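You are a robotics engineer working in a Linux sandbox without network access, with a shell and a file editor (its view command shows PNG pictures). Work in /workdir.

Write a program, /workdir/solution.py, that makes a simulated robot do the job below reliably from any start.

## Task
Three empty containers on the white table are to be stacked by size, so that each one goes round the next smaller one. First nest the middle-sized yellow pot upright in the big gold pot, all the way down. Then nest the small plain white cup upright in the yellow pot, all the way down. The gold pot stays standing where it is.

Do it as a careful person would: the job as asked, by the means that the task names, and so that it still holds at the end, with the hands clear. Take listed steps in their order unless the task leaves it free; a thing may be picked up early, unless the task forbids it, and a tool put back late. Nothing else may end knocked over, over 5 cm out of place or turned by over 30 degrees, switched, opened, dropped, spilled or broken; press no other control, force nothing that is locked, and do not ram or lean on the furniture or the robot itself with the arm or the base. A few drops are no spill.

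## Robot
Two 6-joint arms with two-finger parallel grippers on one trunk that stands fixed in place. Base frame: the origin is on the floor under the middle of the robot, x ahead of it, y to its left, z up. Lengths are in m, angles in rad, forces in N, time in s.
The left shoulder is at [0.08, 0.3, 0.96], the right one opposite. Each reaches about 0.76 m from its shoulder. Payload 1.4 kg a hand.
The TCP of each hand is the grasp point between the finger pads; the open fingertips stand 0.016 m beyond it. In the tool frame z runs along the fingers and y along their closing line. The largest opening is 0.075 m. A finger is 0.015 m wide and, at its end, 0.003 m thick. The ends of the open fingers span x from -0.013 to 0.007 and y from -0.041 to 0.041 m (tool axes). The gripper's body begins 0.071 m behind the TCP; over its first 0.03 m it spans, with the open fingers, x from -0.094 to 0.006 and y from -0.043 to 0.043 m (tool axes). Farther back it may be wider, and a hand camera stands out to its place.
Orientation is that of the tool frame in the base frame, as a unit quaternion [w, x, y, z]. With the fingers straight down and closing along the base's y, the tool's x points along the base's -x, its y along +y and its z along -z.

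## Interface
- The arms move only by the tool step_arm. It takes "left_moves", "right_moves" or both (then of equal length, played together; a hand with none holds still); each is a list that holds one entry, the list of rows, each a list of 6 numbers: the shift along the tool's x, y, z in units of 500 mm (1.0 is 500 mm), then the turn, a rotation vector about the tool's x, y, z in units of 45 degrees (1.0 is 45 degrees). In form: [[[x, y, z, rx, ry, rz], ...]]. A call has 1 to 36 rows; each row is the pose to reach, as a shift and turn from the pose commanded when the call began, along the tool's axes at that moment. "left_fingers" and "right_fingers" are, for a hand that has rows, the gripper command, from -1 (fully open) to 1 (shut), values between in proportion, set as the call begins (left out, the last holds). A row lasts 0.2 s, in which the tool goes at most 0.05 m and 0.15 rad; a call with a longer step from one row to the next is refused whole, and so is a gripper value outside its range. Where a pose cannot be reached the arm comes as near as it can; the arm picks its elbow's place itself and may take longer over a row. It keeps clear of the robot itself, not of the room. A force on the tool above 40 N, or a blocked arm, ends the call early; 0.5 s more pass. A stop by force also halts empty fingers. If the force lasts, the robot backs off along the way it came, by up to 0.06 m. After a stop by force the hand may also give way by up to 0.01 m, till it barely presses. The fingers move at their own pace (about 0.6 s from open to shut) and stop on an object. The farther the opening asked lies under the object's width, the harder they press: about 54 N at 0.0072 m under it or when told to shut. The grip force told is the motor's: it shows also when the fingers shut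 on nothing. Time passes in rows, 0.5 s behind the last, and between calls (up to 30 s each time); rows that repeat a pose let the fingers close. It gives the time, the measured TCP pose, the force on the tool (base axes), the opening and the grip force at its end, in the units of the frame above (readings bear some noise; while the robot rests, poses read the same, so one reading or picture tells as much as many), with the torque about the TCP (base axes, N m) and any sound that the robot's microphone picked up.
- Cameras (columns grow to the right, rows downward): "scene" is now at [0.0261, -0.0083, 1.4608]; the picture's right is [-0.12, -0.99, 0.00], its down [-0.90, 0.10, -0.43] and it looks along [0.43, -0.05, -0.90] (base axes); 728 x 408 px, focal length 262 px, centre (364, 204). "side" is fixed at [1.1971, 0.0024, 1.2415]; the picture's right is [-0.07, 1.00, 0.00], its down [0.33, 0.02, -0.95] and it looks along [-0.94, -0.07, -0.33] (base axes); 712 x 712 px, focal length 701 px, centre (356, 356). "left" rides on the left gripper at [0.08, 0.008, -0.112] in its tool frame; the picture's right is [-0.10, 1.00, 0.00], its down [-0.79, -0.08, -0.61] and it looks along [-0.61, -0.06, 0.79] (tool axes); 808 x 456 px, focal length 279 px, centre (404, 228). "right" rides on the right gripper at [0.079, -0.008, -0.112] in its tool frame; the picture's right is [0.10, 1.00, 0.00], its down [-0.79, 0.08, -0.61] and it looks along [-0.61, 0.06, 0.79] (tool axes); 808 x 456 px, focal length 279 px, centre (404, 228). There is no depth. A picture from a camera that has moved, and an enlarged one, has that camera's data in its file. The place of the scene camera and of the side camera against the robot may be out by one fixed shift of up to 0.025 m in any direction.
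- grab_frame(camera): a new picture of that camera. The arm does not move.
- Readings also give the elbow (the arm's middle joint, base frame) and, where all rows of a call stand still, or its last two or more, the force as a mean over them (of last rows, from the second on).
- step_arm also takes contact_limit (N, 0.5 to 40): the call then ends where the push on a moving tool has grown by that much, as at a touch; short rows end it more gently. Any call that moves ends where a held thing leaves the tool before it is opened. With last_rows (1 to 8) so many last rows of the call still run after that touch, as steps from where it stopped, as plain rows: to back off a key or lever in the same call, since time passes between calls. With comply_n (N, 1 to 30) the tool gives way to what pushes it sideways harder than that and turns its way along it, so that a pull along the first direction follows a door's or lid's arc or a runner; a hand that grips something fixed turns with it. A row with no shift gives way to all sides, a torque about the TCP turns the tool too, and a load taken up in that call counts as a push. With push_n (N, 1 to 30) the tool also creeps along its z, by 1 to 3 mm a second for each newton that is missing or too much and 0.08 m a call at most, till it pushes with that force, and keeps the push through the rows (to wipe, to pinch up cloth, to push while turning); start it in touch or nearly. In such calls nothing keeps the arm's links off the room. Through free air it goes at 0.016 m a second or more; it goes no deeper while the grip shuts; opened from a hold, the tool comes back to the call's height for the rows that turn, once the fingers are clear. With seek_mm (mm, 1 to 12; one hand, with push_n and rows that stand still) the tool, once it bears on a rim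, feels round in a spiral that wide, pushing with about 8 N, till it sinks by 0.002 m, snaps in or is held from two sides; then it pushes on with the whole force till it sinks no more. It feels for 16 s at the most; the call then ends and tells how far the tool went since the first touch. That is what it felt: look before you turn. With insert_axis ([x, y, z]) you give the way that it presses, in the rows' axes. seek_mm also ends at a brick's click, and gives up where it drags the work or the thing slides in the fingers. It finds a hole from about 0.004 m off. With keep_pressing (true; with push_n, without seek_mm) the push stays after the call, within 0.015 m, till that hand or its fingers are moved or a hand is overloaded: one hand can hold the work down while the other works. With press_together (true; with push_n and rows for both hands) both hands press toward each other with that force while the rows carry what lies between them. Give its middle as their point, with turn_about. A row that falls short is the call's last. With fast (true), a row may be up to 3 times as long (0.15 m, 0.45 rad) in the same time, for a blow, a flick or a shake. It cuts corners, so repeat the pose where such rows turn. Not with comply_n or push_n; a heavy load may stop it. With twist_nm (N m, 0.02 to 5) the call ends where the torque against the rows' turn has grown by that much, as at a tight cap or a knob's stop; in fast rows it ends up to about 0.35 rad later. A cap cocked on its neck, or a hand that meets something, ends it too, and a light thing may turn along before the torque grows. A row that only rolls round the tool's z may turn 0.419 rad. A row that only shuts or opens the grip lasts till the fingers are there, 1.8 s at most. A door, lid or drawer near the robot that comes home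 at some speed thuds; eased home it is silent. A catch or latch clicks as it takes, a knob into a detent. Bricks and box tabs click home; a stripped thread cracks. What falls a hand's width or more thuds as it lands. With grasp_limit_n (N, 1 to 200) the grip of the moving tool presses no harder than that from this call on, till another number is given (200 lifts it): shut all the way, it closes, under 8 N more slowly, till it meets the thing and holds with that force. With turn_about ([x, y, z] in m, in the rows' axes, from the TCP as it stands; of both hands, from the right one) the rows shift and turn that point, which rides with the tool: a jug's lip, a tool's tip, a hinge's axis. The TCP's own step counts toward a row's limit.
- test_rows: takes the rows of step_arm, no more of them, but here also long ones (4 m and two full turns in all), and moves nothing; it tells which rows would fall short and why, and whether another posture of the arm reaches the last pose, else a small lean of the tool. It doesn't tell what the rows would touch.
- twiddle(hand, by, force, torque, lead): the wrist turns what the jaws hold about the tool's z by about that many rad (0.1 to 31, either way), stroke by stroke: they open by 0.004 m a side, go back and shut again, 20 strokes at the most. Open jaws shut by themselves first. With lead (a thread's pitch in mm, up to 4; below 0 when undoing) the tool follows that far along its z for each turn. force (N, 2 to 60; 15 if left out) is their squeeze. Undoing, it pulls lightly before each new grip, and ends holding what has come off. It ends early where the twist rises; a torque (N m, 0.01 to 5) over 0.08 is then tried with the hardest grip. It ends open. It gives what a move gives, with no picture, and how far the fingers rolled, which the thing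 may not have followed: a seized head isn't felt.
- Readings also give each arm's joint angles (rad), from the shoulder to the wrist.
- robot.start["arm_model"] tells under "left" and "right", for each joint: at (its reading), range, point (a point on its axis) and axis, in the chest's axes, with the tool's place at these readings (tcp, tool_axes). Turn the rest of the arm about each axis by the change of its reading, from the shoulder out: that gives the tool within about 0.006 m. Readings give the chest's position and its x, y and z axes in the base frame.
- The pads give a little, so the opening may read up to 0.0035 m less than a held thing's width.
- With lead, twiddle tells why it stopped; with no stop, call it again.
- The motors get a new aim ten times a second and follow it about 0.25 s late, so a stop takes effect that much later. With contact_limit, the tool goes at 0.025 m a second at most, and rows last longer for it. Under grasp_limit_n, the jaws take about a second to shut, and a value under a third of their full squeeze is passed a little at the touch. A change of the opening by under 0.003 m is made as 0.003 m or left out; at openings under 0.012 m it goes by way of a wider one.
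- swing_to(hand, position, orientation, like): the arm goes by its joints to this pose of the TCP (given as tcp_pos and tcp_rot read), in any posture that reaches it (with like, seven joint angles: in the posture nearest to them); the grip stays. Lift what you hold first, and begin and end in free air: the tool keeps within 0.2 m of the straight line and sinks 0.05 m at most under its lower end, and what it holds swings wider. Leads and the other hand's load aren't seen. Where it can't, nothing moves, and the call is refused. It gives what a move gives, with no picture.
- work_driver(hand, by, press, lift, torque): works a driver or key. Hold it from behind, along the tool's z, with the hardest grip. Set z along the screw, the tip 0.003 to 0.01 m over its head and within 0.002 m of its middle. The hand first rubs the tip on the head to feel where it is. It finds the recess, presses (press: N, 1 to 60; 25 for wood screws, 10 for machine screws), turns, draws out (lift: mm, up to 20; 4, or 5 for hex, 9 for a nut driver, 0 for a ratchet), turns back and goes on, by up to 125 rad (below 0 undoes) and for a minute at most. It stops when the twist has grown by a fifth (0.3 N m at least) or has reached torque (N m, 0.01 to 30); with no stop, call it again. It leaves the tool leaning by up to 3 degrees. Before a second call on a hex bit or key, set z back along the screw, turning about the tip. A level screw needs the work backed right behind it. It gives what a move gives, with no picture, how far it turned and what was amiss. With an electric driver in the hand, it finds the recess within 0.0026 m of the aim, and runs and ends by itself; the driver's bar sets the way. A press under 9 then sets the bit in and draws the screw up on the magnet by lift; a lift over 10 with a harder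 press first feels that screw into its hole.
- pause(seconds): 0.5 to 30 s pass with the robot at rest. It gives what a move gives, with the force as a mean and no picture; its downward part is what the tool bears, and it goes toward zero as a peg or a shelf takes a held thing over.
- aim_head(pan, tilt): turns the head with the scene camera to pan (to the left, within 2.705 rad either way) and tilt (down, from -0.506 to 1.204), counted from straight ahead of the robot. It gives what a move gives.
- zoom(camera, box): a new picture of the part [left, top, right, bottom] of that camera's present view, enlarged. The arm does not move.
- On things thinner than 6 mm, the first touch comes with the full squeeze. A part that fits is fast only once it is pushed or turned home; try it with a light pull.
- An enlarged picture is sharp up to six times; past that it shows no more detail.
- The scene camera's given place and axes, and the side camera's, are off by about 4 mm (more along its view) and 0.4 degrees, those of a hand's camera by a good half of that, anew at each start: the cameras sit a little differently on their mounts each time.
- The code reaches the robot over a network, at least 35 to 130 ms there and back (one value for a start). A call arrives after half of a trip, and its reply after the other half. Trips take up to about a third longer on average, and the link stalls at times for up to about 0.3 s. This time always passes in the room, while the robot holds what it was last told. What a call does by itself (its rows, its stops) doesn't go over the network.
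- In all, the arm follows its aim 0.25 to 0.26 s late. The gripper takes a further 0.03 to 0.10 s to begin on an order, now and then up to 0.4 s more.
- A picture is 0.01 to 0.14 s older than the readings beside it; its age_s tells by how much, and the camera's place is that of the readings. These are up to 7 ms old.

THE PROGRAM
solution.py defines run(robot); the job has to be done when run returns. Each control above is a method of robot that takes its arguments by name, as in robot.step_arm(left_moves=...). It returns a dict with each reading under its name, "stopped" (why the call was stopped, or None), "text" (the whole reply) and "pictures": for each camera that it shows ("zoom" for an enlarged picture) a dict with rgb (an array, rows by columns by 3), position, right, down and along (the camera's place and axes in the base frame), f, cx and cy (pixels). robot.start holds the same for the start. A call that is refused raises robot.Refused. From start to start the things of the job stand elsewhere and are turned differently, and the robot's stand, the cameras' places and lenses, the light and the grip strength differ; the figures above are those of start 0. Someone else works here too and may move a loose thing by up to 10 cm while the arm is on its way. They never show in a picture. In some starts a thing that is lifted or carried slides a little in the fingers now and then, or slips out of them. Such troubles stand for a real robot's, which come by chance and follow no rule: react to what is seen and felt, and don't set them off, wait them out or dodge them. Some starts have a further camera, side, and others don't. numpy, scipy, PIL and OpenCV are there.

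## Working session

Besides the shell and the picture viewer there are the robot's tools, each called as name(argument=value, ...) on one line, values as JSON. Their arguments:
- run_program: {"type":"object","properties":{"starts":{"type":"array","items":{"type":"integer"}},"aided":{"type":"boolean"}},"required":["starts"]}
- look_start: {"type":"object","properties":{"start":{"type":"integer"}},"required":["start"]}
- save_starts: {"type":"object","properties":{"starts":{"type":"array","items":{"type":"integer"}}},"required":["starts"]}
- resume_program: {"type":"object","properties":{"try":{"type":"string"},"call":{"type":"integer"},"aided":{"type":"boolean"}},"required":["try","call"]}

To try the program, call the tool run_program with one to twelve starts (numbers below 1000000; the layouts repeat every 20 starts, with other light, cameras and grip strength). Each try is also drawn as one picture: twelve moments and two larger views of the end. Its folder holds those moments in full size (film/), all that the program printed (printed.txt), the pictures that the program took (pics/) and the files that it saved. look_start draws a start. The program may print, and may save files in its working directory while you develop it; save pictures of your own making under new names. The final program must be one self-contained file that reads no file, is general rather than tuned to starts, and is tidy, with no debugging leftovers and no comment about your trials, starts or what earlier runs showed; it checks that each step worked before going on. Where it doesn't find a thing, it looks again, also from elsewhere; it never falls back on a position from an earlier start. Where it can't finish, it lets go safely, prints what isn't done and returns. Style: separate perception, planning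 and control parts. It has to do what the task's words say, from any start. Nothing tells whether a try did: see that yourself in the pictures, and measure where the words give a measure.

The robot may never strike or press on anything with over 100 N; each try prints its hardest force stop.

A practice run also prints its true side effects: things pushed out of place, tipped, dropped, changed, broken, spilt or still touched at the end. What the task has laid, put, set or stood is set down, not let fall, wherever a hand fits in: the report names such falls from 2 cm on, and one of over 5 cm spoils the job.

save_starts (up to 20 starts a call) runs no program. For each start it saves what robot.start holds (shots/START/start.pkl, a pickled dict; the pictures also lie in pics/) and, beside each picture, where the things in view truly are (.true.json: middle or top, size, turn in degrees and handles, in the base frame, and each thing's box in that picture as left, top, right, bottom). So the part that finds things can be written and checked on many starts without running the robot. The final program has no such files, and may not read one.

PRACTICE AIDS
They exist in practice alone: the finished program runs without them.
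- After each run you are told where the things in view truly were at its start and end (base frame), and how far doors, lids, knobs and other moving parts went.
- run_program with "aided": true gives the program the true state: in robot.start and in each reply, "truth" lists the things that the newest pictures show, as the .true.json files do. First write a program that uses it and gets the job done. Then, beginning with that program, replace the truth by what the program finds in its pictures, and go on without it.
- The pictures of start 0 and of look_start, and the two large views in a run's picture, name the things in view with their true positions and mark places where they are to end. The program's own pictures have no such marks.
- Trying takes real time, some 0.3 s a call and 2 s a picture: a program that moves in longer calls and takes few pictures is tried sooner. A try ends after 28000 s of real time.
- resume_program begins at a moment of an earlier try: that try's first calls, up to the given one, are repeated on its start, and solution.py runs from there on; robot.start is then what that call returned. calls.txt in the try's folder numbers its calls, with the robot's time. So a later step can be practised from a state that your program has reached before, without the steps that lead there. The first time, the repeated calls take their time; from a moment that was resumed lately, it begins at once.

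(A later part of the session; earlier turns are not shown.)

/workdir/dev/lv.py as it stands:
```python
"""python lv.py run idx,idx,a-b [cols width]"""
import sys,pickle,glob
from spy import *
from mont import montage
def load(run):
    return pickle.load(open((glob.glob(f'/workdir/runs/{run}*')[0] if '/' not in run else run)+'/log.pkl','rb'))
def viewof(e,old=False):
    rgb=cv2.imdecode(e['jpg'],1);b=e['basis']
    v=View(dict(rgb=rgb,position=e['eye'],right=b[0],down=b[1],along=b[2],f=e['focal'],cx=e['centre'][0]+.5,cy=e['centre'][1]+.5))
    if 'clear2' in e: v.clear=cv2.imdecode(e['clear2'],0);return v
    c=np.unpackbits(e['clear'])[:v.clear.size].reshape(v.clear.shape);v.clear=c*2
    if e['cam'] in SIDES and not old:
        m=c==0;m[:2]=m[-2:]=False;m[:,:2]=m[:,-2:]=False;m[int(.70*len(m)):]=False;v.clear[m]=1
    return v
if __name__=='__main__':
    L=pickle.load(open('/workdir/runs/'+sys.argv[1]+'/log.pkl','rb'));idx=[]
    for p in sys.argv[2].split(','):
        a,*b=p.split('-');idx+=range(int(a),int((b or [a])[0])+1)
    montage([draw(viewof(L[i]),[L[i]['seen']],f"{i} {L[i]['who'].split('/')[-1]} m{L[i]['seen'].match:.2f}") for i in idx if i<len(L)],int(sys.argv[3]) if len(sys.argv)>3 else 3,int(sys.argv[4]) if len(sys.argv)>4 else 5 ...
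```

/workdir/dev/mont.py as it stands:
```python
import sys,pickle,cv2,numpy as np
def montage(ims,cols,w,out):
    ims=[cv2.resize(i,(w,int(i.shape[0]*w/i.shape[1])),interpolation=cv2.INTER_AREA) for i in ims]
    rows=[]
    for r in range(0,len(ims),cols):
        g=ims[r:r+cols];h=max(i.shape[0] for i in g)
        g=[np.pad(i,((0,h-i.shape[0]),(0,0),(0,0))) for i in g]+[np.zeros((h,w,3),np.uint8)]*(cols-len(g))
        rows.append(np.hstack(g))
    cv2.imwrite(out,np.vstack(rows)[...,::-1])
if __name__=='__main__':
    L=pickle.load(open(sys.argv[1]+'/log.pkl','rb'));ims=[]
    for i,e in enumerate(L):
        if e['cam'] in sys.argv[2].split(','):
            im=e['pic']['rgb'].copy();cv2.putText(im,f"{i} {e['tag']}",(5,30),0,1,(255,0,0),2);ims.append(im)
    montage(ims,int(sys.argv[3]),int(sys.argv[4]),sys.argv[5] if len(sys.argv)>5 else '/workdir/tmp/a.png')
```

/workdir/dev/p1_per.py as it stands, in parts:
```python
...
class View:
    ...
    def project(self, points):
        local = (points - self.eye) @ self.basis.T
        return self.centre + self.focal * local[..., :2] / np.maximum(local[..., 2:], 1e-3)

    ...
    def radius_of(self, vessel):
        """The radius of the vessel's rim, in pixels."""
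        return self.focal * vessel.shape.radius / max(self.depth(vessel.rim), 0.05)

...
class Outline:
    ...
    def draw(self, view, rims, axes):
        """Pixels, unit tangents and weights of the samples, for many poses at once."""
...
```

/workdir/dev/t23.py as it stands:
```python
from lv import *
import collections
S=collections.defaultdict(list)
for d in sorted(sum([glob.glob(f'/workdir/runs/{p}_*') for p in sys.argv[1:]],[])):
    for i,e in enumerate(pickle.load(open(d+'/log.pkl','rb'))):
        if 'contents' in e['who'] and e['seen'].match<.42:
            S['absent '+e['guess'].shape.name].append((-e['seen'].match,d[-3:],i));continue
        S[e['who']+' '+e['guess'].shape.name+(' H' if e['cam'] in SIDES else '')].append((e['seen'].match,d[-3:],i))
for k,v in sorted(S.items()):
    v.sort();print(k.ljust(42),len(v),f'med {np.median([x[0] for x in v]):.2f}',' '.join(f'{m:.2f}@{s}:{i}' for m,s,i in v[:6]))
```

```bash
cd /workdir; tail -22 runs/019_start42/dbg.txt | cut -c1-220; echo; grep -B3 -A8 "#6[0-2] " runs/019_start41/dbg.txt | cut -c1-200 | head -30; cd dev; python t23.py 018 019
```

```text
  [157] #241 left check_load/find_load white cup m0.87 d[-0.5  0.  -2.1] a0.9 mid[412.3 453.8] z790 lean0.5 | true [434. 467.] z784 tilt1
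  [158] #241 left check_load/find_load white cup m0.88 d[-0.5  0.1 -2.2] a1.0 mid[412.4 453.8] z790 lean0.5 | true [434. 467.] z784 tilt1
  [159] #242 scenez lower/watch_load white cup m0.79 d[ 1.7 -0.8  0.3] a1.1 mid[413.  453.1] z791 lean1.3 | true [434. 467.] z784 tilt1
  #243 t502.4 left lower at[422.6 462.1 837.7] err[3.9 1.9 9.3] [ 0.9 -0.9  0.1] gap0.0498 F[ 0.9 -0.2  4.3] off[ -6.5 -14.8 -14.5] tw[0.  6.1 0.2]
  #245 t507.0 left park at[425.  462.4 969.3] err[0.3 0.3 3.5] [ 0.2 -0.5  0. ] gap0.012 F[ 0.6 -0.8 -1.6] off[ -6.5 -14.8 -14.5] tw[0.  6.1 0.2]
  #246 t509.1 left park at[ 300.2  400.3 1052.9] err[ 0.6 -1.2  2.9] [-0.  -0.6  0.1] gap0.012 F[ 2.4 -1.   0.7] off[ -6.5 -14.8 -14.5] tw[0.  6.1 0.2]
  [160] #249 scenez search/find_standing gold pot m0.94 d[-1.5 -3.1 -3.3] a0.5 mid[594.5  41.4] z757 lean0.5 | true [612.  48.] z760 tilt0
  [161] #249 scenez search/contents white cup m0.11 d[-2.4 -4.5 -0.4] a0.1 mid[592.1  36.5] z766 lean0.1 | true [436. 468.] z760 tilt0
  [162] #249 scenez search/contents yellow pot m0.95 d[4.4 1.6 1.2] a0.4 mid[599.1  42.8] z763 lean0.4 | true [618.  49.] z765 tilt0
  [163] #250 scenez search/find_standing white cup m0.91 d[-9.6 -2.7  5.2] a0.8 mid[418.5 457.8] z762 lean0.8 | true [436. 468.] z760 tilt0
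PLAN white cup left tilt28 pinchFalse nestsTrue h902 foot[596.6  44.3 767.9] c0.0
  #251 t514.5 left fetch at[373.4 437.  939.1] err[ 0.8 -0.3 -5.4] [ 0.   0.5 -0. ] gap0.012 F[-2.7 -0.8 -0.8] off[ -6.5 -14.8 -14.5] tw[0.  6.1 0.2]
  [164] #252 left fetch/sight white cup m0.80 d[ -9.5 -11.9  13.7] a0.2 mid[409.  445.3] z776 lean0.2 | true [436. 468.] z760 tilt0
PLAN white cup left tilt31 pinchFalse nestsTrue h902 foot[596.6  44.3 767.9] c0.0
  #253 t517.1 left settle at[417.1 458.6 872. ] err[-1.3  1.3  1.5] [-0.1  0.5  0.1] gap0.012 F[0.4 0.8 2.1] off[  3.2  -3.2 -28.2] tw[-0.1  6.2  0.3]
  [165] #254 left fetch/sight white cup m0.40 d[  5.3 -17.5   0.3] a0.9 mid[423.3 440.4] z762 lean0.9 | true [436. 468.] z760 tilt0
[517s #254] Setback: the white cup is not where it was.
  #255 t521.8 left park at[ 437.5  465.9 1000.5] err[-1.2 -0.2 -1.7] [ 0.1 -0.4 -0.1] gap0.012 F[-4.  -2.6 -3.4] off[  3.2  -3.2 -28.2] tw[-0.1  6.2  0.3]
  #256 t524.0 left park at[ 297.5  401.1 1053.9] err[-2.1 -0.3  3.9] [ 0.  -0.4 -0.2] gap0.012 F[0.3 1.9 0.6] off[  3.2  -3.2 -28.2] tw[-0.1  6.2  0.3]
[524s #256] Not done: the white cup was not seen to stand in the yellow pot.
{'step_arm': array([119., 864.]), 'aim_head': array([20. , 36.4]), 'grab_frame': array([70. , 94.2]), 'zoom': array([47. , 86.8])}
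real 1154s | gold pot true [612.  48.] z760 tilt0 | yellow pot true [618.  49.] z765 tilt0 | white cup true [436. 468.] z760 tilt0

  [33] #58 scenez search/find_standing white cup m0.91 d[-4.9  0.3  1.3] a0.6 mid[591.2  12.8] z760 lean0.6 | true [583.   0.] z760 tilt0
PLAN white cup right tilt35 pinchFalse nestsTrue h904 foot[ 674.4 -155.9  769.7] c2.3
  #59 t112.3 right fetch at[546.8 -12.5 945. ] err[-1.1  0.5 -3.5] [ 0.6  0.3 -0.2] gap0.0118 F[-6.4 -3.8 -2. ] off[ 6.  15.5 -4.4] tw[ 1.9  0.6 -1.7]
  [34] #60 right fetch/sight white cup m0.93 d[ 0.2  1.8 -0.7] a0.5 mid[591.6  14.1] z759 lean0.5 | true [583.   0.] z760 tilt0
PLAN white cup right tilt35 pinchFalse nestsTrue h904 foot[ 674.4 -155.9  769.7] c2.1
  #61 t115.7 right settle at[589.3  15.9 871.2] err[-1.7  3.6  1.4] [-0.2 -0.   0.6] gap0.0118 F[-0.5 -0.5  1.7] off[ 6.6 13.4 -3.4] tw[ 1.7  0.9 -1.5]
  [35] #62 right fetch/sight white cup m0.55 d[ 26.7 -30.1   5.7] a1.4 mid[616.8 -17.8] z766 lean1.4 | true [623. -32.] z760 tilt0
[116s #62] Setback: the white cup is not where it was.
  #63 t118.2 right park at[587.8  11.6 951.1] err[ 2.6 -1.8 -2.4] [-0.1  0.4 -0.2] gap0.0118 F[ 2.2  0.7 -1.5] off[ 6.6 13.4 -3.4] tw[ 1.7  0.9 -1.5]
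  #64 t122.8 right park at[ 318.6 -327.4 1051.8] err[ 0.  -1.4  1.8] [-0.2 -0.8 -0.4] gap0.0118 F[ 1.4  1.9 -1.1] off[ 6.6 13.4 -3.4] tw[ 1.7  0.9 -1.5]
  [36] #67 scenez search/find_standing gold pot m0.93 d[ 2.8 -5.8 -1.3] a0.5 mid[ 678.8 -153.3] z759 lean0.5 | true [ 669. -169.] z760 tilt0
  [37] #67 scenez search/contents white cup m0.11 d[-5.   1.7 -0.3] a0.2 mid[ 673.8 -152.2] z768 lean0.2 | true [623. -32.] z760 tilt0
  [38] #67 scenez search/contents yellow pot m0.97 d[-1.5 -1.9  1. ] a0.4 mid[ 677.3 -155.5] z765 lean0.4 | true [ 669. -171.] z765 tilt0
  [39] #68 scenez search/find_standing white cup m0.90 d[-5.7  2.1  2.6] a0.5 mid[630.3 -17.5] z761 lean0.5 | true [623. -32.] z760 tilt0
PLAN white cup right tilt38 pinchFalse nestsTrue h904 foot[ 674.4 -155.9  769.7] c3.4
absent white cup                           64 med -0.10 -0.15@t57:1 -0.14@t47:20 -0.13@t44:1 -0.12@t35:34 -0.12@t44:6 -0.12@t35:25
absent yellow pot                          18 med -0.12 -0.23@t41:2 -0.21@t44:7 -0.20@t56:16 -0.17@t57:2 -0.16@t50:8 -0.16@t35:2
check_load/find_load white cup H           98 med 0.89 0.74@t47:28 0.74@t47:27 0.77@t42:145 0.79@t56:62 0.79@t56:63 0.80@t56:35
check_load/find_load yellow pot H          38 med 0.95 0.85@t56:8 0.85@t56:9 0.92@t47:12 0.92@t47:11 0.93@t56:10 0.93@t56:11
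fetch/sight white cup H                    71 med 0.85 0.08@t42:27 0.12@t35:23 0.20@t57:23 0.40@t42:165 0.55@t41:35 0.64@t47:24
fetch/sight yellow pot H                   28 med 0.96 0.79@t56:6 0.83@t56:7 0.86@t56:5 0.92@t50:27 0.93@t50:26 0.93@t42:6
lower/watch_load white cup                 10 med 0.84 0.60@t56:37 0.72@t42:136 0.76@t42:91 0.79@t42:159 0.83@t42:114 0.84@t42:69
lower/watch_nesting gold pot               54 med 0.93 0.00@t41:12 0.00@t41:14 0.00@t41:16 0.00@t41:47 0.00@t41:49 0.00@t41:51
lower/watch_nesting gold pot H             14 med 0.92 0.03@t56:13 0.38@t41:13 0.58@t47:14 0.65@t41:15 0.75@t47:16 0.91@t47:36
lower/watch_nesting white cup              18 med 0.93 0.76@t62:46 0.82@t35:49 0.89@t57:52 0.90@t44:64 0.91@t62:44 0.91@t56:67
lower/watch_nesting yellow pot             22 med 0.95 0.93@t50:35 0.93@t57:17 0.93@t35:13 0.94@t35:17 0.95@t62:17 0.95@t57:13
search/contents white cup                  16 med 0.82 0.67@t57:54 0.75@t50:106 0.76@t44:70 0.77@t35:51 0.77@t41:54 0.77@t56:73
search/contents yellow pot                 54 med 0.96 0.93@t57:38 0.93@t57:20 0.93@t56:28 0.95@t57:26 0.95@t42:156 0.95@t56:40
search/find_standing gold pot              78 med 0.94 0.19@t50:57 0.23@t50:55 0.24@t50:17 0.25@t50:19 0.25@t50:18 0.26@t50:56
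search/find_standing white cup             86 med 0.88 0.01@t44:15 0.01@t44:12 0.02@t44:47 0.05@t56:56 0.15@t56:58 0.16@t50:81
search/find_standing yellow pot            9 med 0.97 0.90@t56:3 0.96@t47:3 0.96@t42:3 0.97@t44:3 0.97@t57:3 0.98@t62:3
survey/cameras gold pot H                  5 med 0.71 0.53@t50:14 0.55@t50:52 0.71@t50:86 0.91@t44:50 0.91@t44:16
survey/cameras yellow pot H                5 med 0.64 0.40@t50:87 0.47@t50:53 0.64@t44:51 0.95@t44:17 0.96@t50:15
```

```bash
cd /workdir/dev; python - <<'E'
from lv import *
ims=[]
for r,i in (('019_start42',163),('019_start42',164),('019_start42',165),('019_start47',24),('017_start48',24),('019_start41',35)):
    e=load(r)[i];v=viewof(e);im=draw(v,[e['seen']],f"{r[-2:]} {i} m{e['seen'].match:.2f}")
    c=v.project(e['seen'].middle).astype(int);x=int(np.clip(c[0]-170,0,im.shape[1]-340));y=int(np.clip(c[1]-130,0,im.shape[0]-260))
    ims.append(cv2.resize(im[y:y+260,x:x+340],None,fx=2,fy=2))
montage(ims,3,620,'/workdir/tmp/a.png')
E
grep "sight\|find_standing white" ../runs/019_start42/dbg.txt | cut -c1-150 | sed -n '5,60p'
```

```text
  [8] #16 left fetch/sight yellow pot m0.94 d[ 0.   0.2 -0. ] a0.5 mid[498.7 219.1] z760 lean0.5 | true [517. 228.] z760 tilt0
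  [24] #37 scenez search/find_standing white cup m0.26 d[ 4.7 -3.9 13.8] a0.4 mid[ 640.8 -423.6] z770 lean0.4 | true [428. 464.] z760 tilt0
  [25] #38 scenez search/find_standing white cup m0.88 d[-1.6 -7.   5.5] a0.7 mid[410.4 453.5] z762 lean0.7 | true [428. 464.] z760 tilt0
  [26] #40 left fetch/sight white cup m0.86 d[-12.8  19.   -2.4] a1.6 mid[397. 473.] z760 lean1.6 | true [428. 464.] z760 tilt0
  [27] #42 left fetch/sight white cup m0.08 d[2.8 1.4 3.3] a0.3 mid[413.  454.5] z765 lean0.3 | true [455. 559.] z760 tilt0
  [31] #48 scenez search/find_standing white cup m0.27 d[ 4.8 -3.9 13.3] a0.4 mid[ 640.9 -423.6] z770 lean0.4 | true [455. 559.] z760 tilt0
  [32] #49 scenez search/find_standing white cup m0.35 d[  7.4 -10.5  13.1] a0.2 mid[ 595.3 -390.5] z770 lean0.2 | true [455. 559.] z760 tilt0
  [33] #50 scenez search/find_standing white cup m0.89 d[ -8.4 -10.    7.8] a0.9 mid[435.6 546.6] z765 lean0.9 | true [455. 559.] z760 tilt0
  [34] #52 left fetch/sight white cup m0.85 d[-1.2  6.  -1.8] a0.4 mid[434.3 552.3] z763 lean0.4 | true [455. 559.] z760 tilt0
  [35] #54 left fetch/sight white cup m0.90 d[ 1.8 -0.1 -0.2] a0.2 mid[437.4 546. ] z765 lean0.2 | true [455. 559.] z760 tilt0
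  [36] #56 left fetch/sight white cup m0.87 d[ 0.8 -1.7 -0.1] a0.3 mid[436.6 544.4] z765 lean0.3 | true [455. 559.] z760 tilt0
  [50] #77 scenez search/find_standing white cup m0.25 d[-2.5  1.2  8. ] a0.4 mid[ 633.2 -418.9] z765 lean0.4 | true [435. 468.] z760 tilt0
  [51] #78 scenez search/find_standing white cup m0.90 d[-10.6  -2.3   4.6] a0.7 mid[417.4 458.2] z762 lean0.7 | true [435. 468.] z760 tilt0
  [52] #80 left fetch/sight white cup m0.85 d[-1.8 -0.5  1.9] a1.0 mid[415.3 457.8] z763 lean1.0 | true [435. 468.] z760 tilt0
  [53] #82 left fetch/sight white cup m0.79 d[ 1.2 -1.3 -0. ] a0.1 mid[418.6 456.3] z762 lean0.1 | true [435. 468.] z760 tilt0
  [54] #84 left fetch/sight white cup m0.81 d[-0.3 -0.2 -0.3] a0.2 mid[417.2 457.6] z761 lean0.2 | true [435. 468.] z760 tilt0
  [73] #112 scenez search/find_standing white cup m0.89 d[-9.8 -4.4  4.6] a0.7 mid[418.3 456.1] z761 lean0.7 | true [435. 466.] z760 tilt0
  [74] #114 left fetch/sight white cup m0.88 d[-1.1  0.5 -0.2] a0.7 mid[416.9 456.5] z761 lean0.7 | true [435. 466.] z760 tilt0
  [75] #116 left fetch/sight white cup m0.85 d[ 0.5 -0.7  0.3] a0.1 mid[418.8 455. ] z761 lean0.1 | true [435. 466.] z760 tilt0
  [76] #118 left fetch/sight white cup m0.84 d[-0.5 -0.1  0.3] a0.4 mid[417.9 455.6] z762 lean0.4 | true [435. 466.] z760 tilt0
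  [95] #146 scenez search/find_standing white cup m0.28 d[ 4.6 -3.8 13.6] a0.3 mid[ 640.7 -423.6] z770 lean0.3 | true [433. 464.] z760 tilt0
  [96] #147 scenez search/find_standing white cup m0.90 d[-4.6 -6.4  4.6] a0.7 mid[415.5 454.1] z762 lean0.7 | true [433. 464.] z760 tilt0
  [97] #149 left fetch/sight white cup m0.85 d[-0.2  1.2 -1.8] a0.9 mid[414.9 455.3] z760 lean0.9 | true [433. 464.] z760 tilt0
  [98] #151 left fetch/sight white cup m0.82 d[ 1.  -0.6  0.1] a0.0 mid[416.5 453. ] z762 lean0.0 | true [433. 464.] z760 tilt0
  [99] #153 left fetch/sight white cup m0.82 d[-0.4 -0.1 -0.2] a0.2 mid[415.2 453.5] z761 lean0.2 | true [433. 464.] z760 tilt0
  [118] #181 scenez search/find_standing white cup m0.89 d[-9.2 -4.4  5.1] a0.8 mid[418.8 456.1] z762 lean0.8 | true [436. 466.] z760 tilt0
  [119] #183 left fetch/sight white cup m0.85 d[-1.1  0.8 -0.1] a0.8 mid[417.4 456.9] z762 lean0.8 | true [436. 466.] z760 tilt0
  [120] #185 left fetch/sight white cup m0.80 d[ 0.7 -0.5 -0.1] a0.1 mid[419.6 455.1] z762 lean0.1 | true [436. 466.] z760 tilt0
  [121] #187 left fetch/sight white cup m0.85 d[-1.   0.9  0.2] a0.2 mid[417.9 456.5] z762 lean0.2 | true [436. 466.] z760 tilt0
  [140] #215 scenez search/find_standing white cup m0.26 d[ 5.8 -4.7 13.1] a0.5 mid[ 641.8 -424.3] z770 lean0.5 | true [435. 466.] z760 tilt0
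  [141] #216 scenez search/find_standing white cup m0.91 d[-10.3  -4.3   4.9] a0.8 mid[417.8 456.2] z762 lean0.8 | true [435. 466.] z760 tilt0
  [142] #218 left fetch/sight white cup m0.87 d[-1.  -0.4  0. ] a0.9 mid[416.4 455.8] z762 lean0.9 | true [435. 466.] z760 tilt0
  [143] #220 left fetch/sight white cup m0.85 d[ 0.1 -1.3  0.5] a0.1 mid[418.  454.4] z762 lean0.1 | true [435. 466.] z760 tilt0
  [144] #222 left fetch/sight white cup m0.81 d[-1.1 -1.2  1. ] a0.2 mid[416.7 454.5] z763 lean0.2 | true [435. 466.] z760 tilt0
  [163] #250 scenez search/find_standing white cup m0.91 d[-9.6 -2.7  5.2] a0.8 mid[418.5 457.8] z762 lean0.8 | true [436. 468.] z760 tilt0
  [164] #252 left fetch/sight white cup m0.80 d[ -9.5 -11.9  13.7] a0.2 mid[409.  445.3] z776 lean0.2 | true [436. 468.] z760 tilt0
  [165] #254 left fetch/sight white cup m0.40 d[  5.3 -17.5   0.3] a0.9 mid[423.3 440.4] z762 lean0.9 | true [436. 468.] z760 tilt0
```

View /workdir/tmp/a.png

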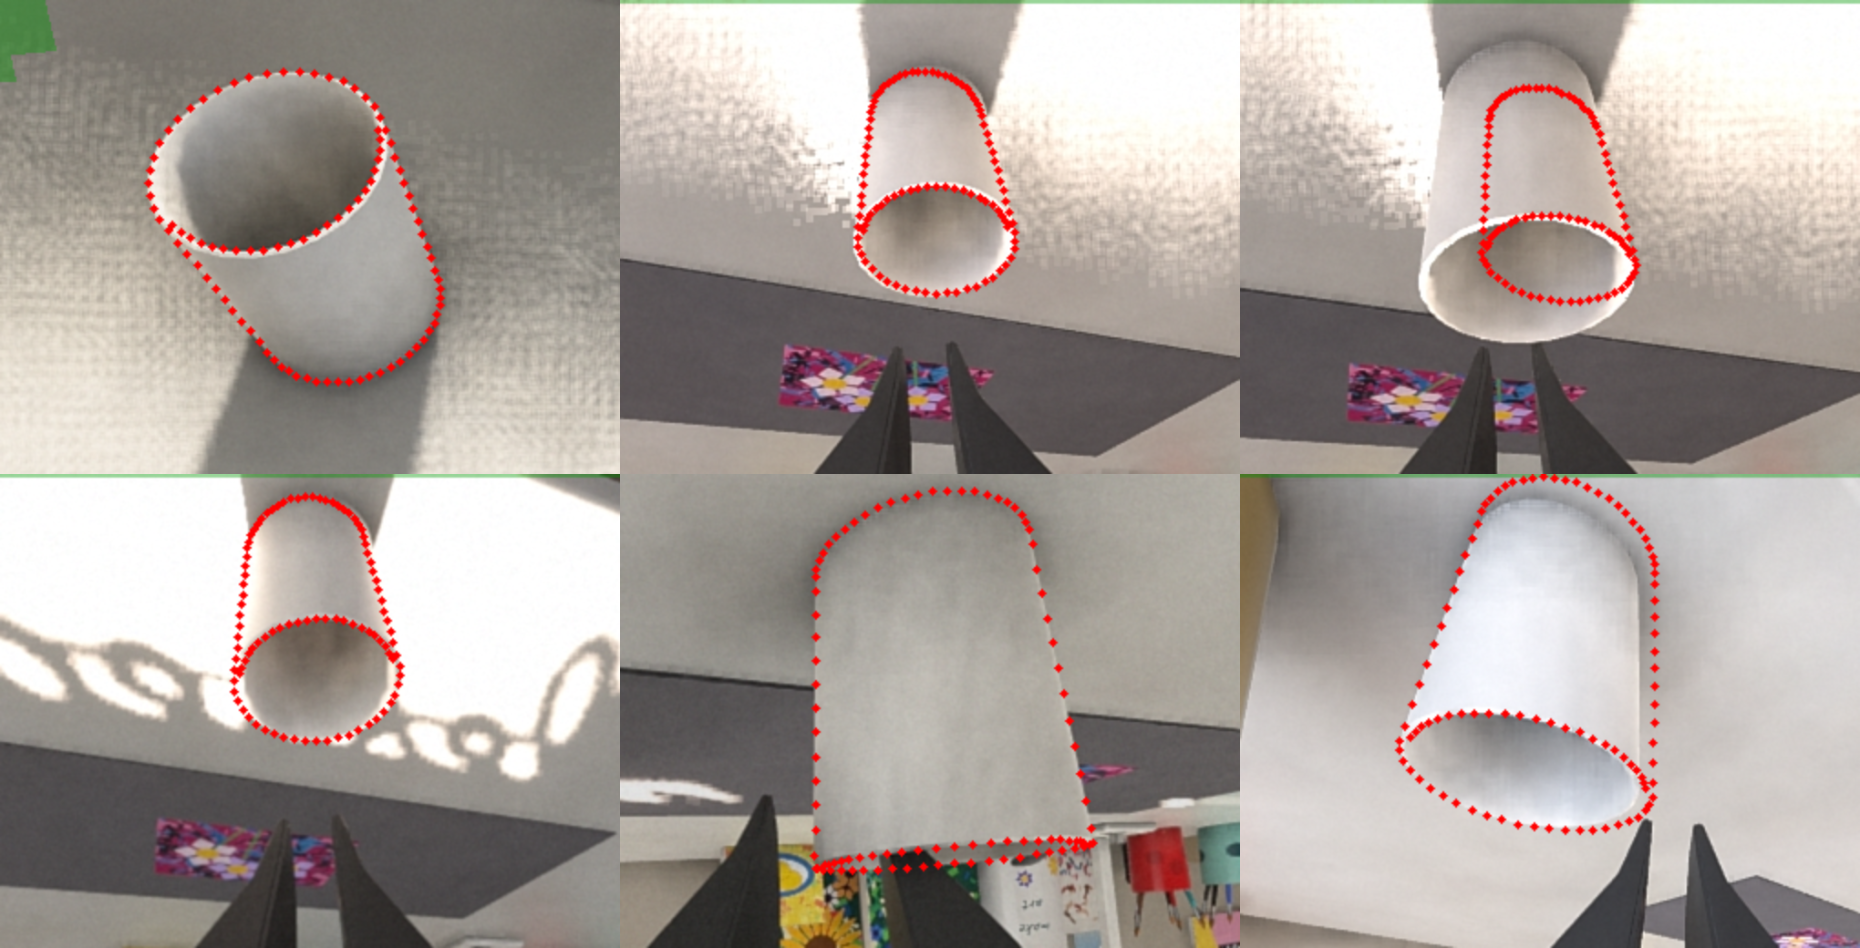

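```bash
cd /workdir/dev; python - <<'E'
from lv import *
L=load('019_start42');ims=[]
for i in (142,143,164,165):
    e=L[i];v=viewof(e);print(i,'eye',e['eye']*1e3,'f',e['focal'],'guess',e['guess'].rim*1e3,'seen',e['seen'].rim*1e3,'r px',v.radius_of(e['guess']),v.radius_of(e['seen']),e['doubt'])
    im=draw(v,[e['guess']],f'{i} guess');ims.append(im);ims.append(draw(v,[e['seen']],f'{i} seen'))
montage(ims,2,808,'/workdir/tmp/a.png')
E
grep "#21[6-9]\|#220\|#25[0-4]" ../runs/019_start42/dbg.txt | cut -c1-200; tail -8 ../runs/019_start42/calls.txt | cut -c1-200; ls ../runs/019_start42/pics | tail
```

```text
142 eye [253.2 391.6 992.2] f 278.8 guess [417.7 455.7 841.7] seen [416.7 455.3 841.7] r px 44.61415400382967 44.81319584696174 Doubt(sideways=0.02, height=0.012, lean=0.06)
143 eye [296.5 412.3 926.8] f 278.8 guess [417.7 455.7 841.7] seen [417.9 454.4 842.2] r px 65.19253546833266 65.39028156921032 Doubt(sideways=0.008, height=0.006, lean=0.04)
164 eye [ 243.   382.9 1015. ] f 278.8 guess [418.4 457.3 841.9] seen [408.9 445.4 855.6] r px 39.79128253143544 42.91145545428491 Doubt(sideways=0.02, height=0.012, lean=0.06)
165 eye [243.  371.7 975.1] f 278.8 guess [418.4 457.3 841.9] seen [423.7 439.8 842.1] r px 42.10563452808096 42.60472877531538 Doubt(sideways=0.008, height=0.006, lean=0.04)
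  [141] #216 scenez search/find_standing white cup m0.91 d[-10.3  -4.3   4.9] a0.8 mid[417.8 456.2] z762 lean0.8 | true [435. 466.] z760 tilt0
  #217 t438.3 left fetch at[370.9 435.6 934.8] err[ -0.9  -0.2 -10.7] [-0.6  0.9  0.5] gap0.0123 F[-4.  -2.3 -2. ] off[ -9.2 -18.2 -13.2] tw[0.2 5.7 0.1]
  [142] #218 left fetch/sight white cup m0.87 d[-1.  -0.4  0. ] a0.9 mid[416.4 455.8] z762 lean0.9 | true [435. 466.] z760 tilt0
  #219 t441.1 left settle at[416.  455.5 871.5] err[-1.8 -0.2  1.2] [ 0.   0.  -0.5] gap0.0123 F[-0.5  0.   1.8] off[ -9.  -16.7 -13.4] tw[ 0.9  5.5 -0.4]
  [143] #220 left fetch/sight white cup m0.85 d[ 0.1 -1.3  0.5] a0.1 mid[418.  454.4] z762 lean0.1 | true [435. 466.] z760 tilt0
  [163] #250 scenez search/find_standing white cup m0.91 d[-9.6 -2.7  5.2] a0.8 mid[418.5 457.8] z762 lean0.8 | true [436. 468.] z760 tilt0
  #251 t514.5 left fetch at[373.4 437.  939.1] err[ 0.8 -0.3 -5.4] [ 0.   0.5 -0. ] gap0.012 F[-2.7 -0.8 -0.8] off[ -6.5 -14.8 -14.5] tw[0.  6.1 0.2]
  [164] #252 left fetch/sight white cup m0.80 d[ -9.5 -11.9  13.7] a0.2 mid[409.  445.3] z776 lean0.2 | true [436. 468.] z760 tilt0
  #253 t517.1 left settle at[417.1 458.6 872. ] err[-1.3  1.3  1.5] [-0.1  0.5  0.1] gap0.012 F[0.4 0.8 2.1] off[  3.2  -3.2 -28.2] tw[-0.1  6.2  0.3]
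  [165] #254 left fetch/sight white cup m0.40 d[  5.3 -17.5   0.3] a0.9 mid[423.3 440.4] z762 lean0.9 | true [436. 468.] z760 tilt0
[517s #254] Setback: the white cup is not where it was.
249 510.7 s zoom
250 512.1 s zoom
251 514.5 s step_arm
252 514.5 s grab_frame
253 517.1 s step_arm
254 517.1 s grab_frame
255 521.8 s step_arm
256 524.0 s step_arm
280_scene.json
280_scene.png
281_zoom.json
281_zoom.png
282_zoom.json
282_zoom.png
284_left.json
284_left.png
286_left.json
286_left.png
```

View /workdir/tmp/a.png

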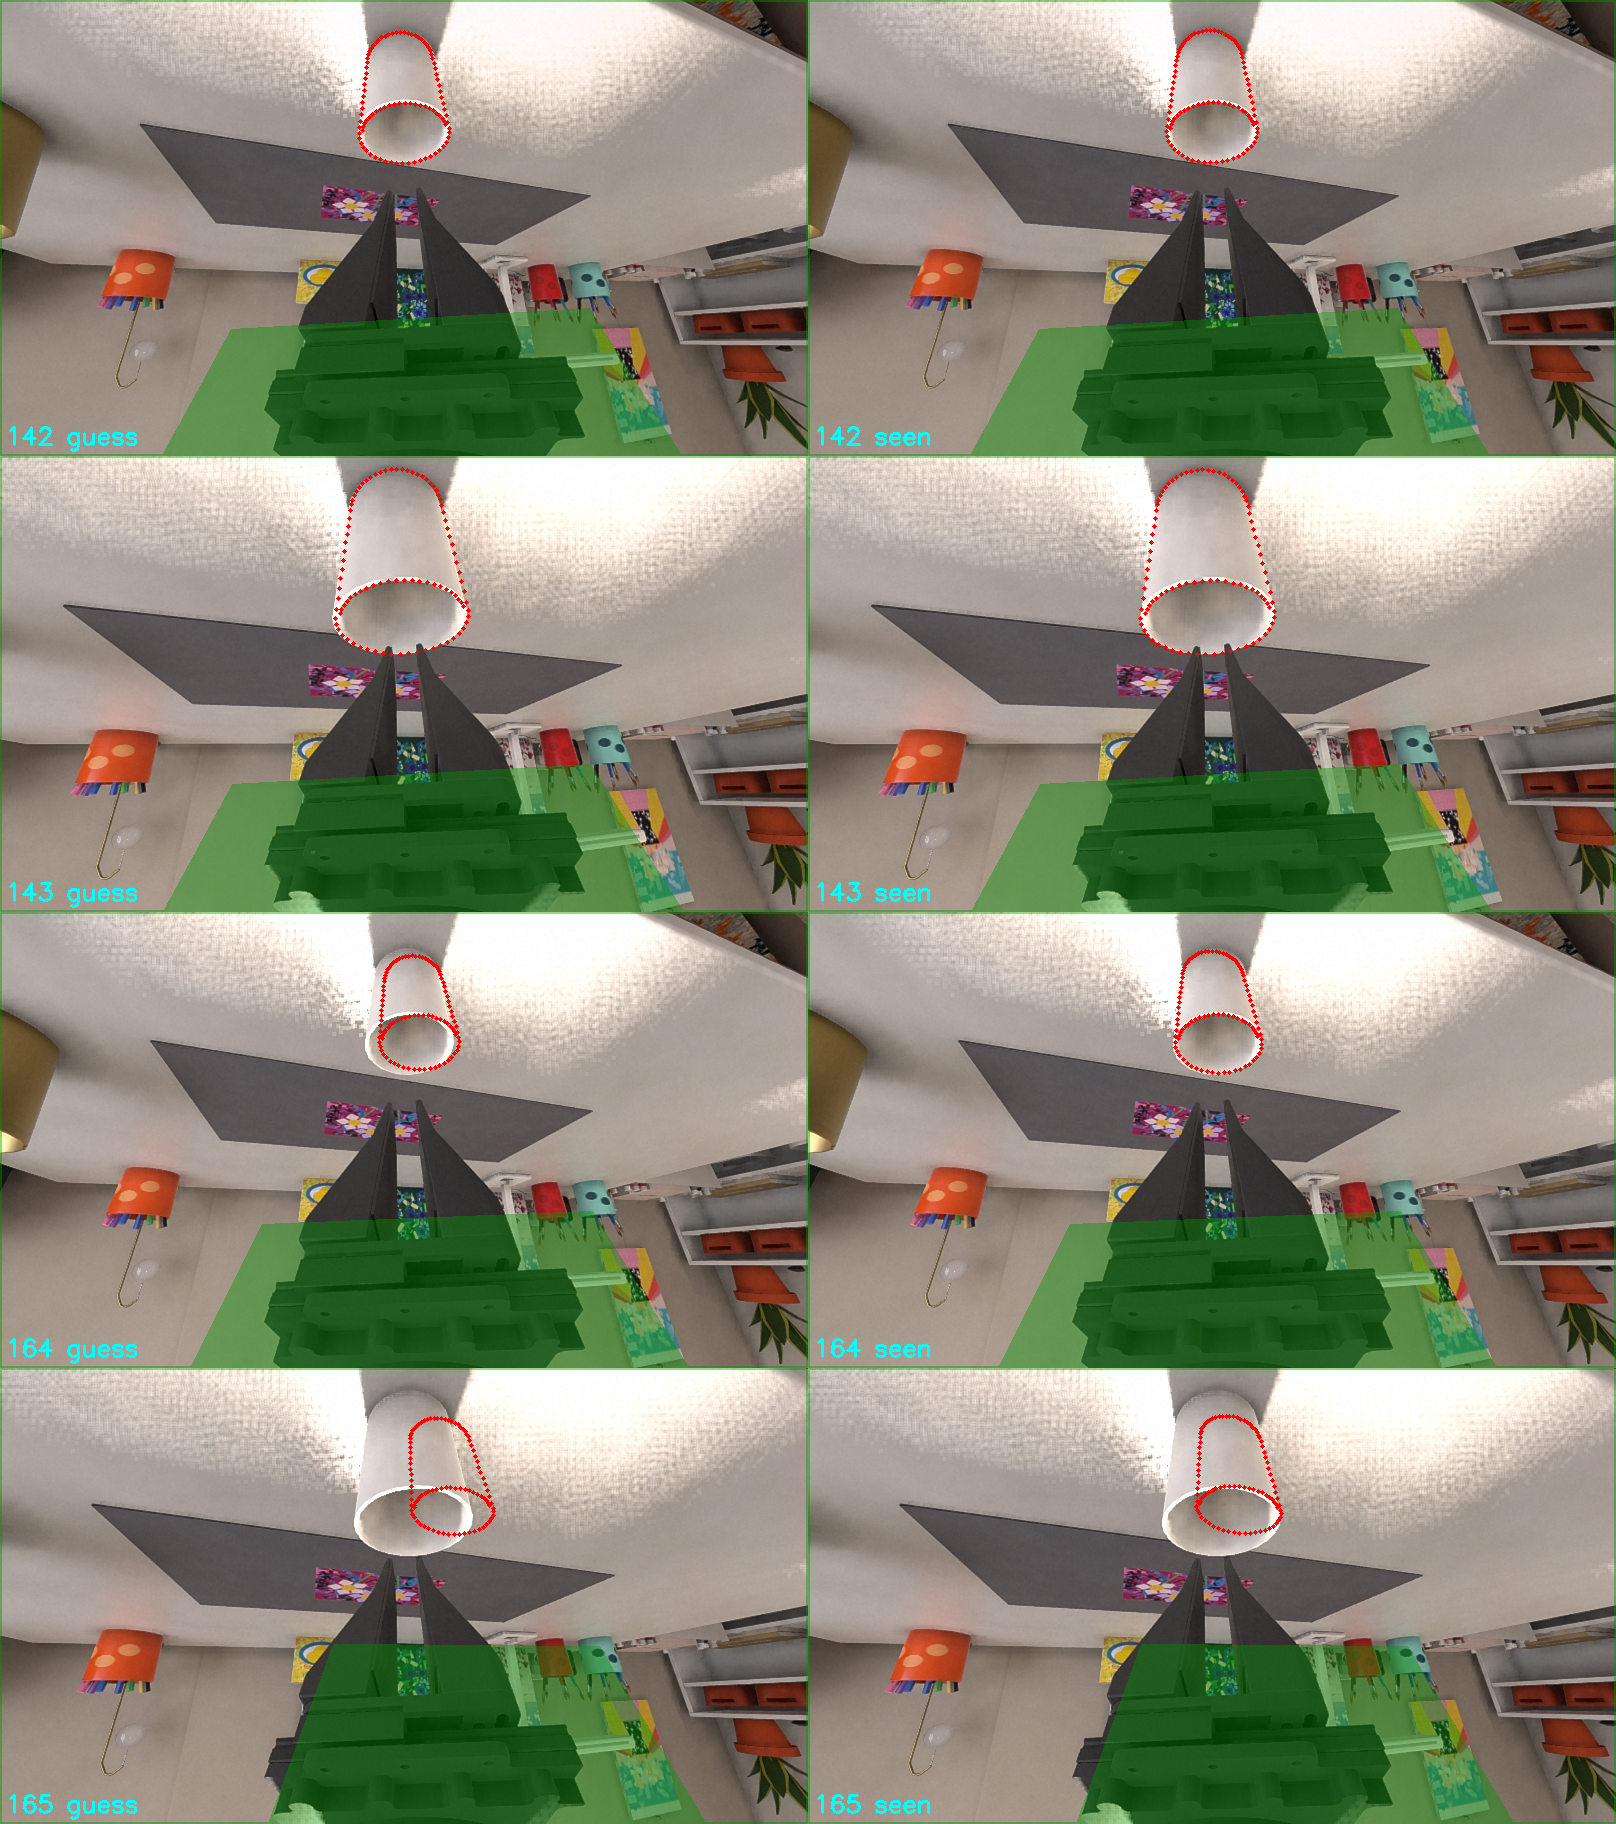

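```bash
cd /workdir/runs/019_start42; for f in 284_left 286_left; do cat pics/$f.json | tr -d ' \n'; echo; done; ls pics | grep left.json | tail -8; sed -n '212,256p' calls.txt | tr '\n' ';'; cd ../../dev; python - <<'E'
from lv import *
st,moves=pickle.load(open('../runs/019_start42/moves.pkl','rb'))
for k,r in moves[-5:]: print(len(k['left_moves'][0]),{a:b for a,b in r.items() if 'right' not in a and 'chest' not in a})
# consistency of the given camera place with the readings, over all logs
for d in sorted(glob.glob('../runs/01[4789]_*')):
    bad=[]
    mv=pickle.load(open(d+'/moves.pkl','rb'))[1]
    calls=[l.split() for l in open(d+'/calls.txt')];
    import json
    steps=[int(c[0]) for c in calls if c[-1]=='step_arm' and c[0].isdigit()];grabs=[int(c[0]) for c in calls if c[-1]=='grab_frame' and c[0].isdigit()]
    fs=sorted(f for f in glob.glob(d+'/pics/*.json') if '000_' not in f and 'zoom' not in f and 'true' not in f)
    J=[(f,json.load(open(f))) for f in fs if 'left' in f[-12:] or 'right' in f[-12:]]
    L=[e for e in pickle.load(open(d+'/log.pkl','rb')) if e['cam'] in SIDES];ns=sorted({e['n'] for e in L})
    if len(ns)!=len(J): print(d,'count',len(ns),len(J));continue
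    E=[]
    for n,(f,j) in zip(ns,J):
        side='left' if 'left' in f[-12:] else 'right';r=mv[np.searchsorted(steps,n)-1][1]
        R=Rotation.from_quat(np.roll(r[side+'_tcp_rot'],-1)).as_matrix();E.append((side,n,R.T@(np.array(j['position'])-r[side+'_tcp_pos'])*1e3))
    for side in SIDES:
        X=np.array([e[2] for e in E if e[0]==side])
        if len(X): m=np.median(X,0);dv=np.linalg.norm(X-m,axis=1);print(d[-11:],side,m,'dev',np.sort(dv)[::-1][:4])
E
```

```text
{"position":[0.2595,0.4066,1.0024],"right":[-0.3255,0.9439,0.0561],"down":[0.3203,0.0542,0.9458],"along":[0.8896,0.3258,-0.32],"f":278.8,"cx":404.0,"cy":228.0,"age_s":0.045}
{"position":[0.2913,0.4151,0.9425],"right":[-0.3307,0.9421,0.055],"down":[0.2725,0.0396,0.9614],"along":[0.9035,0.333,-0.2697],"f":278.8,"cx":404.0,"cy":228.0,"age_s":0.044}
251_left.json
253_left.json
256_left.json
260_left.json
267_left.json
273_left.json
284_left.json
286_left.json
212 433.6 s aim_head;213 433.6 s grab_frame;214 434.1 s zoom;215 435.6 s zoom;216 436.0 s zoom;217 438.3 s step_arm;218 438.4 s grab_frame;219 441.1 s step_arm;220 441.1 s grab_frame;221 443.6 s step_arm;222 443.7 s grab_frame;223 450.2 s step_arm;224 452.1 s step_arm;225 452.2 s grab_frame;226 460.6 s step_arm;227 462.5 s step_arm;228 462.6 s grab_frame;229 471.0 s step_arm;230 472.1 s aim_head;231 472.1 s grab_frame;232 472.6 s zoom;233 481.3 s step_arm;234 482.5 s step_arm;235 482.5 s grab_frame;236 490.9 s step_arm;237 491.9 s aim_head;238 492.0 s grab_frame;239 492.5 s zoom;240 499.2 s step_arm;241 499.3 s grab_frame;242 500.0 s zoom;243 502.4 s step_arm;244 504.0 s step_arm;245 507.0 s step_arm;246 509.1 s step_arm;247 510.2 s aim_head;248 510.2 s grab_frame;249 510.7 s zoom;250 512.1 s zoom;251 514.5 s step_arm;252 514.5 s grab_frame;253 517.1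 s step_arm;254 517.1 s grab_frame;255 521.8 s step_arm;256 524.0 s step_arm;8 {'stopped': None, 'time': 509.1, 'left_tcp_pos': [0.3067, 0.4151, 1.0674], 'left_tcp_rot': [0.39, -0.186, 0.899, 0.077], 'left_wrist_force': [2.4, -1.0, 0.7], 'left_wrist_torque': [0.07, -0.05, 0.05], 'left_finger_gap': 0.012, 'left_gripper_force': 0.1, 'left_joint angles': [-0.459, -0.529, 0.0, 2.033, 0.82, 1.525, -0.033], 'left_elbow': [-0.042, 0.25, 1.1882], "left joints allow a turn about the tool's z of": [2.094, -2.269], 'head pan, tilt': [0.248, 1.0]}
7 {'stopped': None, 'time': 514.5, 'left_tcp_pos': [0.3799, 0.4518, 0.9536], 'left_tcp_rot': [0.283, -0.197, 0.937, 0.061], 'left_wrist_force': [-2.7, -0.8, -0.8], 'left_wrist_torque': [0.0, 0.03, -0.01], 'left_finger_gap': 0.012, 'left_gripper_force': 0.0, 'left_joint angles': [-0.447, -0.04, 0.0, 2.035, 0.559, 1.555, -0.028], 'left_elbow': [0.068, 0.3039, 1.2238], "left joints allow a turn about the tool's z of": [2.094, -2.094], 'head pan, tilt': [0.248, 1.0]}
8 {'stopped': None, 'time': 517.1, 'left_tcp_pos': [0.4139, 0.4618, 0.9002], 'left_tcp_rot': [0.308, -0.197, 0.928, 0.064], 'left_wrist_force': [0.4, 0.8, 2.1], 'left_wrist_torque': [-0.03, 0.05, -0.05], 'left_finger_gap': 0.012, 'left_gripper_force': 0.0, 'left_joint angles': [-0.433, 0.115, 0.0, 2.117, 0.269, 1.56, -0.01], 'left_elbow': [0.1061, 0.321, 1.2219], "left joints allow a turn about the tool's z of": [2.094, -2.094], 'head pan, tilt': [0.248, 1.0]}
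19 {'stopped': None, 'time': 521.8, 'left_tcp_pos': [0.4343, 0.4691, 1.0287], 'left_tcp_rot': [0.288, -0.139, 0.946, 0.045], 'left_wrist_force': [-4.0, -2.6, -3.4], 'left_wrist_torque': [0.01, -0.07, 0.06], 'left_finger_gap': 0.012, 'left_gripper_force': 0.0, 'left_joint angles': [-0.443, 0.168, 0.0, 1.515, 0.873, 1.491, -0.127], 'left_elbow': [0.1179, 0.327, 1.22], "left joints allow a turn about the tool's z of": [1.92, -2.269], 'head pan, tilt': [0.248, 1.0]}
8 {'stopped': None, 'time': 524.0, 'left_tcp_pos': [0.2943, 0.4043, 1.0821], 'left_tcp_rot': [0.389, -0.183, 0.9, 0.075], 'left_wrist_force': [0.3, 1.9, 0.6], 'left_wrist_torque': [-0.02, -0.06, -0.08], 'left_finger_gap': 0.012, 'left_gripper_force': 0.1, 'left_joint angles': [-0.436, -0.565, 0.0, 1.984, 0.908, 1.538, -0.021], 'left_elbow': [-0.0499, 0.2491, 1.1831], "left joints allow a turn about the tool's z of": [2.094, -2.269], 'head pan, tilt': [0.248, 1.0]}
014_start21 left [  79.5    7.8 -111.6] dev [0.6 0.3 0.3 0.3]
014_start21 right [  79.4   -8.8 -112.2] dev [0.6 0.5 0.4 0.4]
014_start22 left [  80.1    7.7 -112.2] dev [0.8 0.8 0.6 0.6]
014_start23 right [  79.3   -8.8 -112.2] dev [2.4 0.9 0.6 0.5]
014_start24 left [  79.2    8.1 -111.7] dev [0.6 0.5 0.4 0.4]
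014_start26 left [  80.     8.1 -111.8] dev [0.6 0.4 0.3 0.3]
014_start26 right [  78.4   -7.4 -111.3] dev [0.9 0.9 0.7 0.6]
014_start27 left [  79.3    7.4 -111.5] dev [0.6 0.5 0.5 0.4]
014_start28 left [  80.     7.2 -112.2] dev [0.5 0.4 0.2 0.1]
014_start28 right [  79.6   -6.4 -112.2] dev [0.6 0.4 0.4 0.4]
014_start29 left [  79.9    7.6 -112.1] dev [0.5 0.5 0.4 0.4]
014_start29 right [  79.3   -6.5 -112.2] dev [0.5 0.5 0.5 0.3]
014_start32 left [  79.3    8.  -111.6] dev [0.4 0.4 0.3 0.3]
014_start32 right [  79.3   -8.8 -112. ] dev [0.6 0.5 0.4 0.4]
014_start36 left [  79.3    7.6 -111.5] dev [0.6 0.3 0.3 0.2]
014_start36 right [  80.2   -8.2 -112.6] dev [0.7 0.7 0.5 0.5]
014_start37 left [  79.6    7.1 -111.7] dev [0.4 0.4 0.4 0.4]
014_start37 right [  80.5   -6.9 -112.9] dev [0.6 0.6 0.4 0.3]
014_start39 left [  79.1    7.8 -111.7] dev [0.4 0.4 0.4 0.4]
014_start39 right [  79.9   -8.7 -112.4] dev [0.6 0.5 0.5 0.4]
017_start23 left [  79.2    8.  -111.6] dev [0.5 0.4 0.3 0.1]
017_start23 right [  79.2   -8.9 -112.2] dev [0.7 0.6 0.5 0.5]
017_start40 left [  80.     7.4 -111.9] dev [0.5 0.4 0.4 0.3]
017_start40 right [  79.7   -6.7 -112.4] dev [0.6 0.4 0.4 0.3]
017_start46 left [  79.9    7.1 -112.1] dev [0.6 0.3 0.2 0.1]
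017_start46 right [  79.8   -6.7 -112.4] dev [0.9 0.9 0.5 0.5]
017_start48 left [  79.9    7.8 -112.4] dev [0.9 0.8 0.3 0.3]
017_start48 right [  79.2   -6.9 -112.2] dev [0.6 0.5 0.5 0.5]
017_start52 left [  79.1    7.9 -111.6] dev [0.6 0.5 0.5 0.5]
017_start52 right [  79.5   -9.1 -112.2] dev [0.6 0.6 0.5 0.3]
017_start54 left [  80.     7.7 -112. ] dev [0.5 0.4 0.4 0.4]
017_start54 right [  79.1   -6.8 -112. ] dev [0.5 0.4 0.3 0.3]
017_start55 left [  79.4    7.4 -111.7] dev [0.8 0.4 0.4 0.4]
017_start61 left [  80.2    8.  -112.2] dev [0.5 0.3 0.3 0.2]
017_start61 right [  78.4   -6.7 -111.4] dev [0.5 0.4 0.3 0.3]
017_start66 left [  79.6    7.3 -111.8] dev [0.4 0.4 0.3 0.3]
017_start66 right [  80.    -7.3 -112.6] dev [1.  0.8 0.6 0.6]
017_start69 left [  79.     7.6 -111.5] dev [0.5 0.4 0.3 0.3]
017_start69 right [  80.3   -8.7 -112.8] dev [0.5 0.5 0.4 0.4]
018_start57 left [  79.5    7.5 -111.8] dev [0.5 0.4 0.3 0.2]
018_start57 right [  80.1   -7.7 -112.5] dev [0.8 0.7 0.4 0.4]
019_start35 left [  79.2    8.3 -111.6] dev [0.7 0.6 0.6 0.4]
019_start41 left [  79.5    8.3 -111.6] dev [0.5 0.3 0.3 0.2]
019_start41 right [  78.8   -8.9 -111.6] dev [0.5 0.5 0.5 0.5]
019_start42 left [  79.8    7.2 -111.9] dev [0.8 0.8 0.8 0.8]
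../runs/019_start44 count 14 16
019_start47 left [  80.     8.1 -112.1] dev [0.7 0.5 0.5 0.5]
../runs/019_start50 count 22 25
019_start56 left [  80.4    8.1 -111.9] dev [0.5 0.4 0.3 0.2]
019_start56 right [  78.4   -6.6 -111.8] dev [0.8 0.7 0.6 0.5]
019_start62 left [  80.3    8.1 -112. ] dev [0.6 0.6 0.6 0.5]
```

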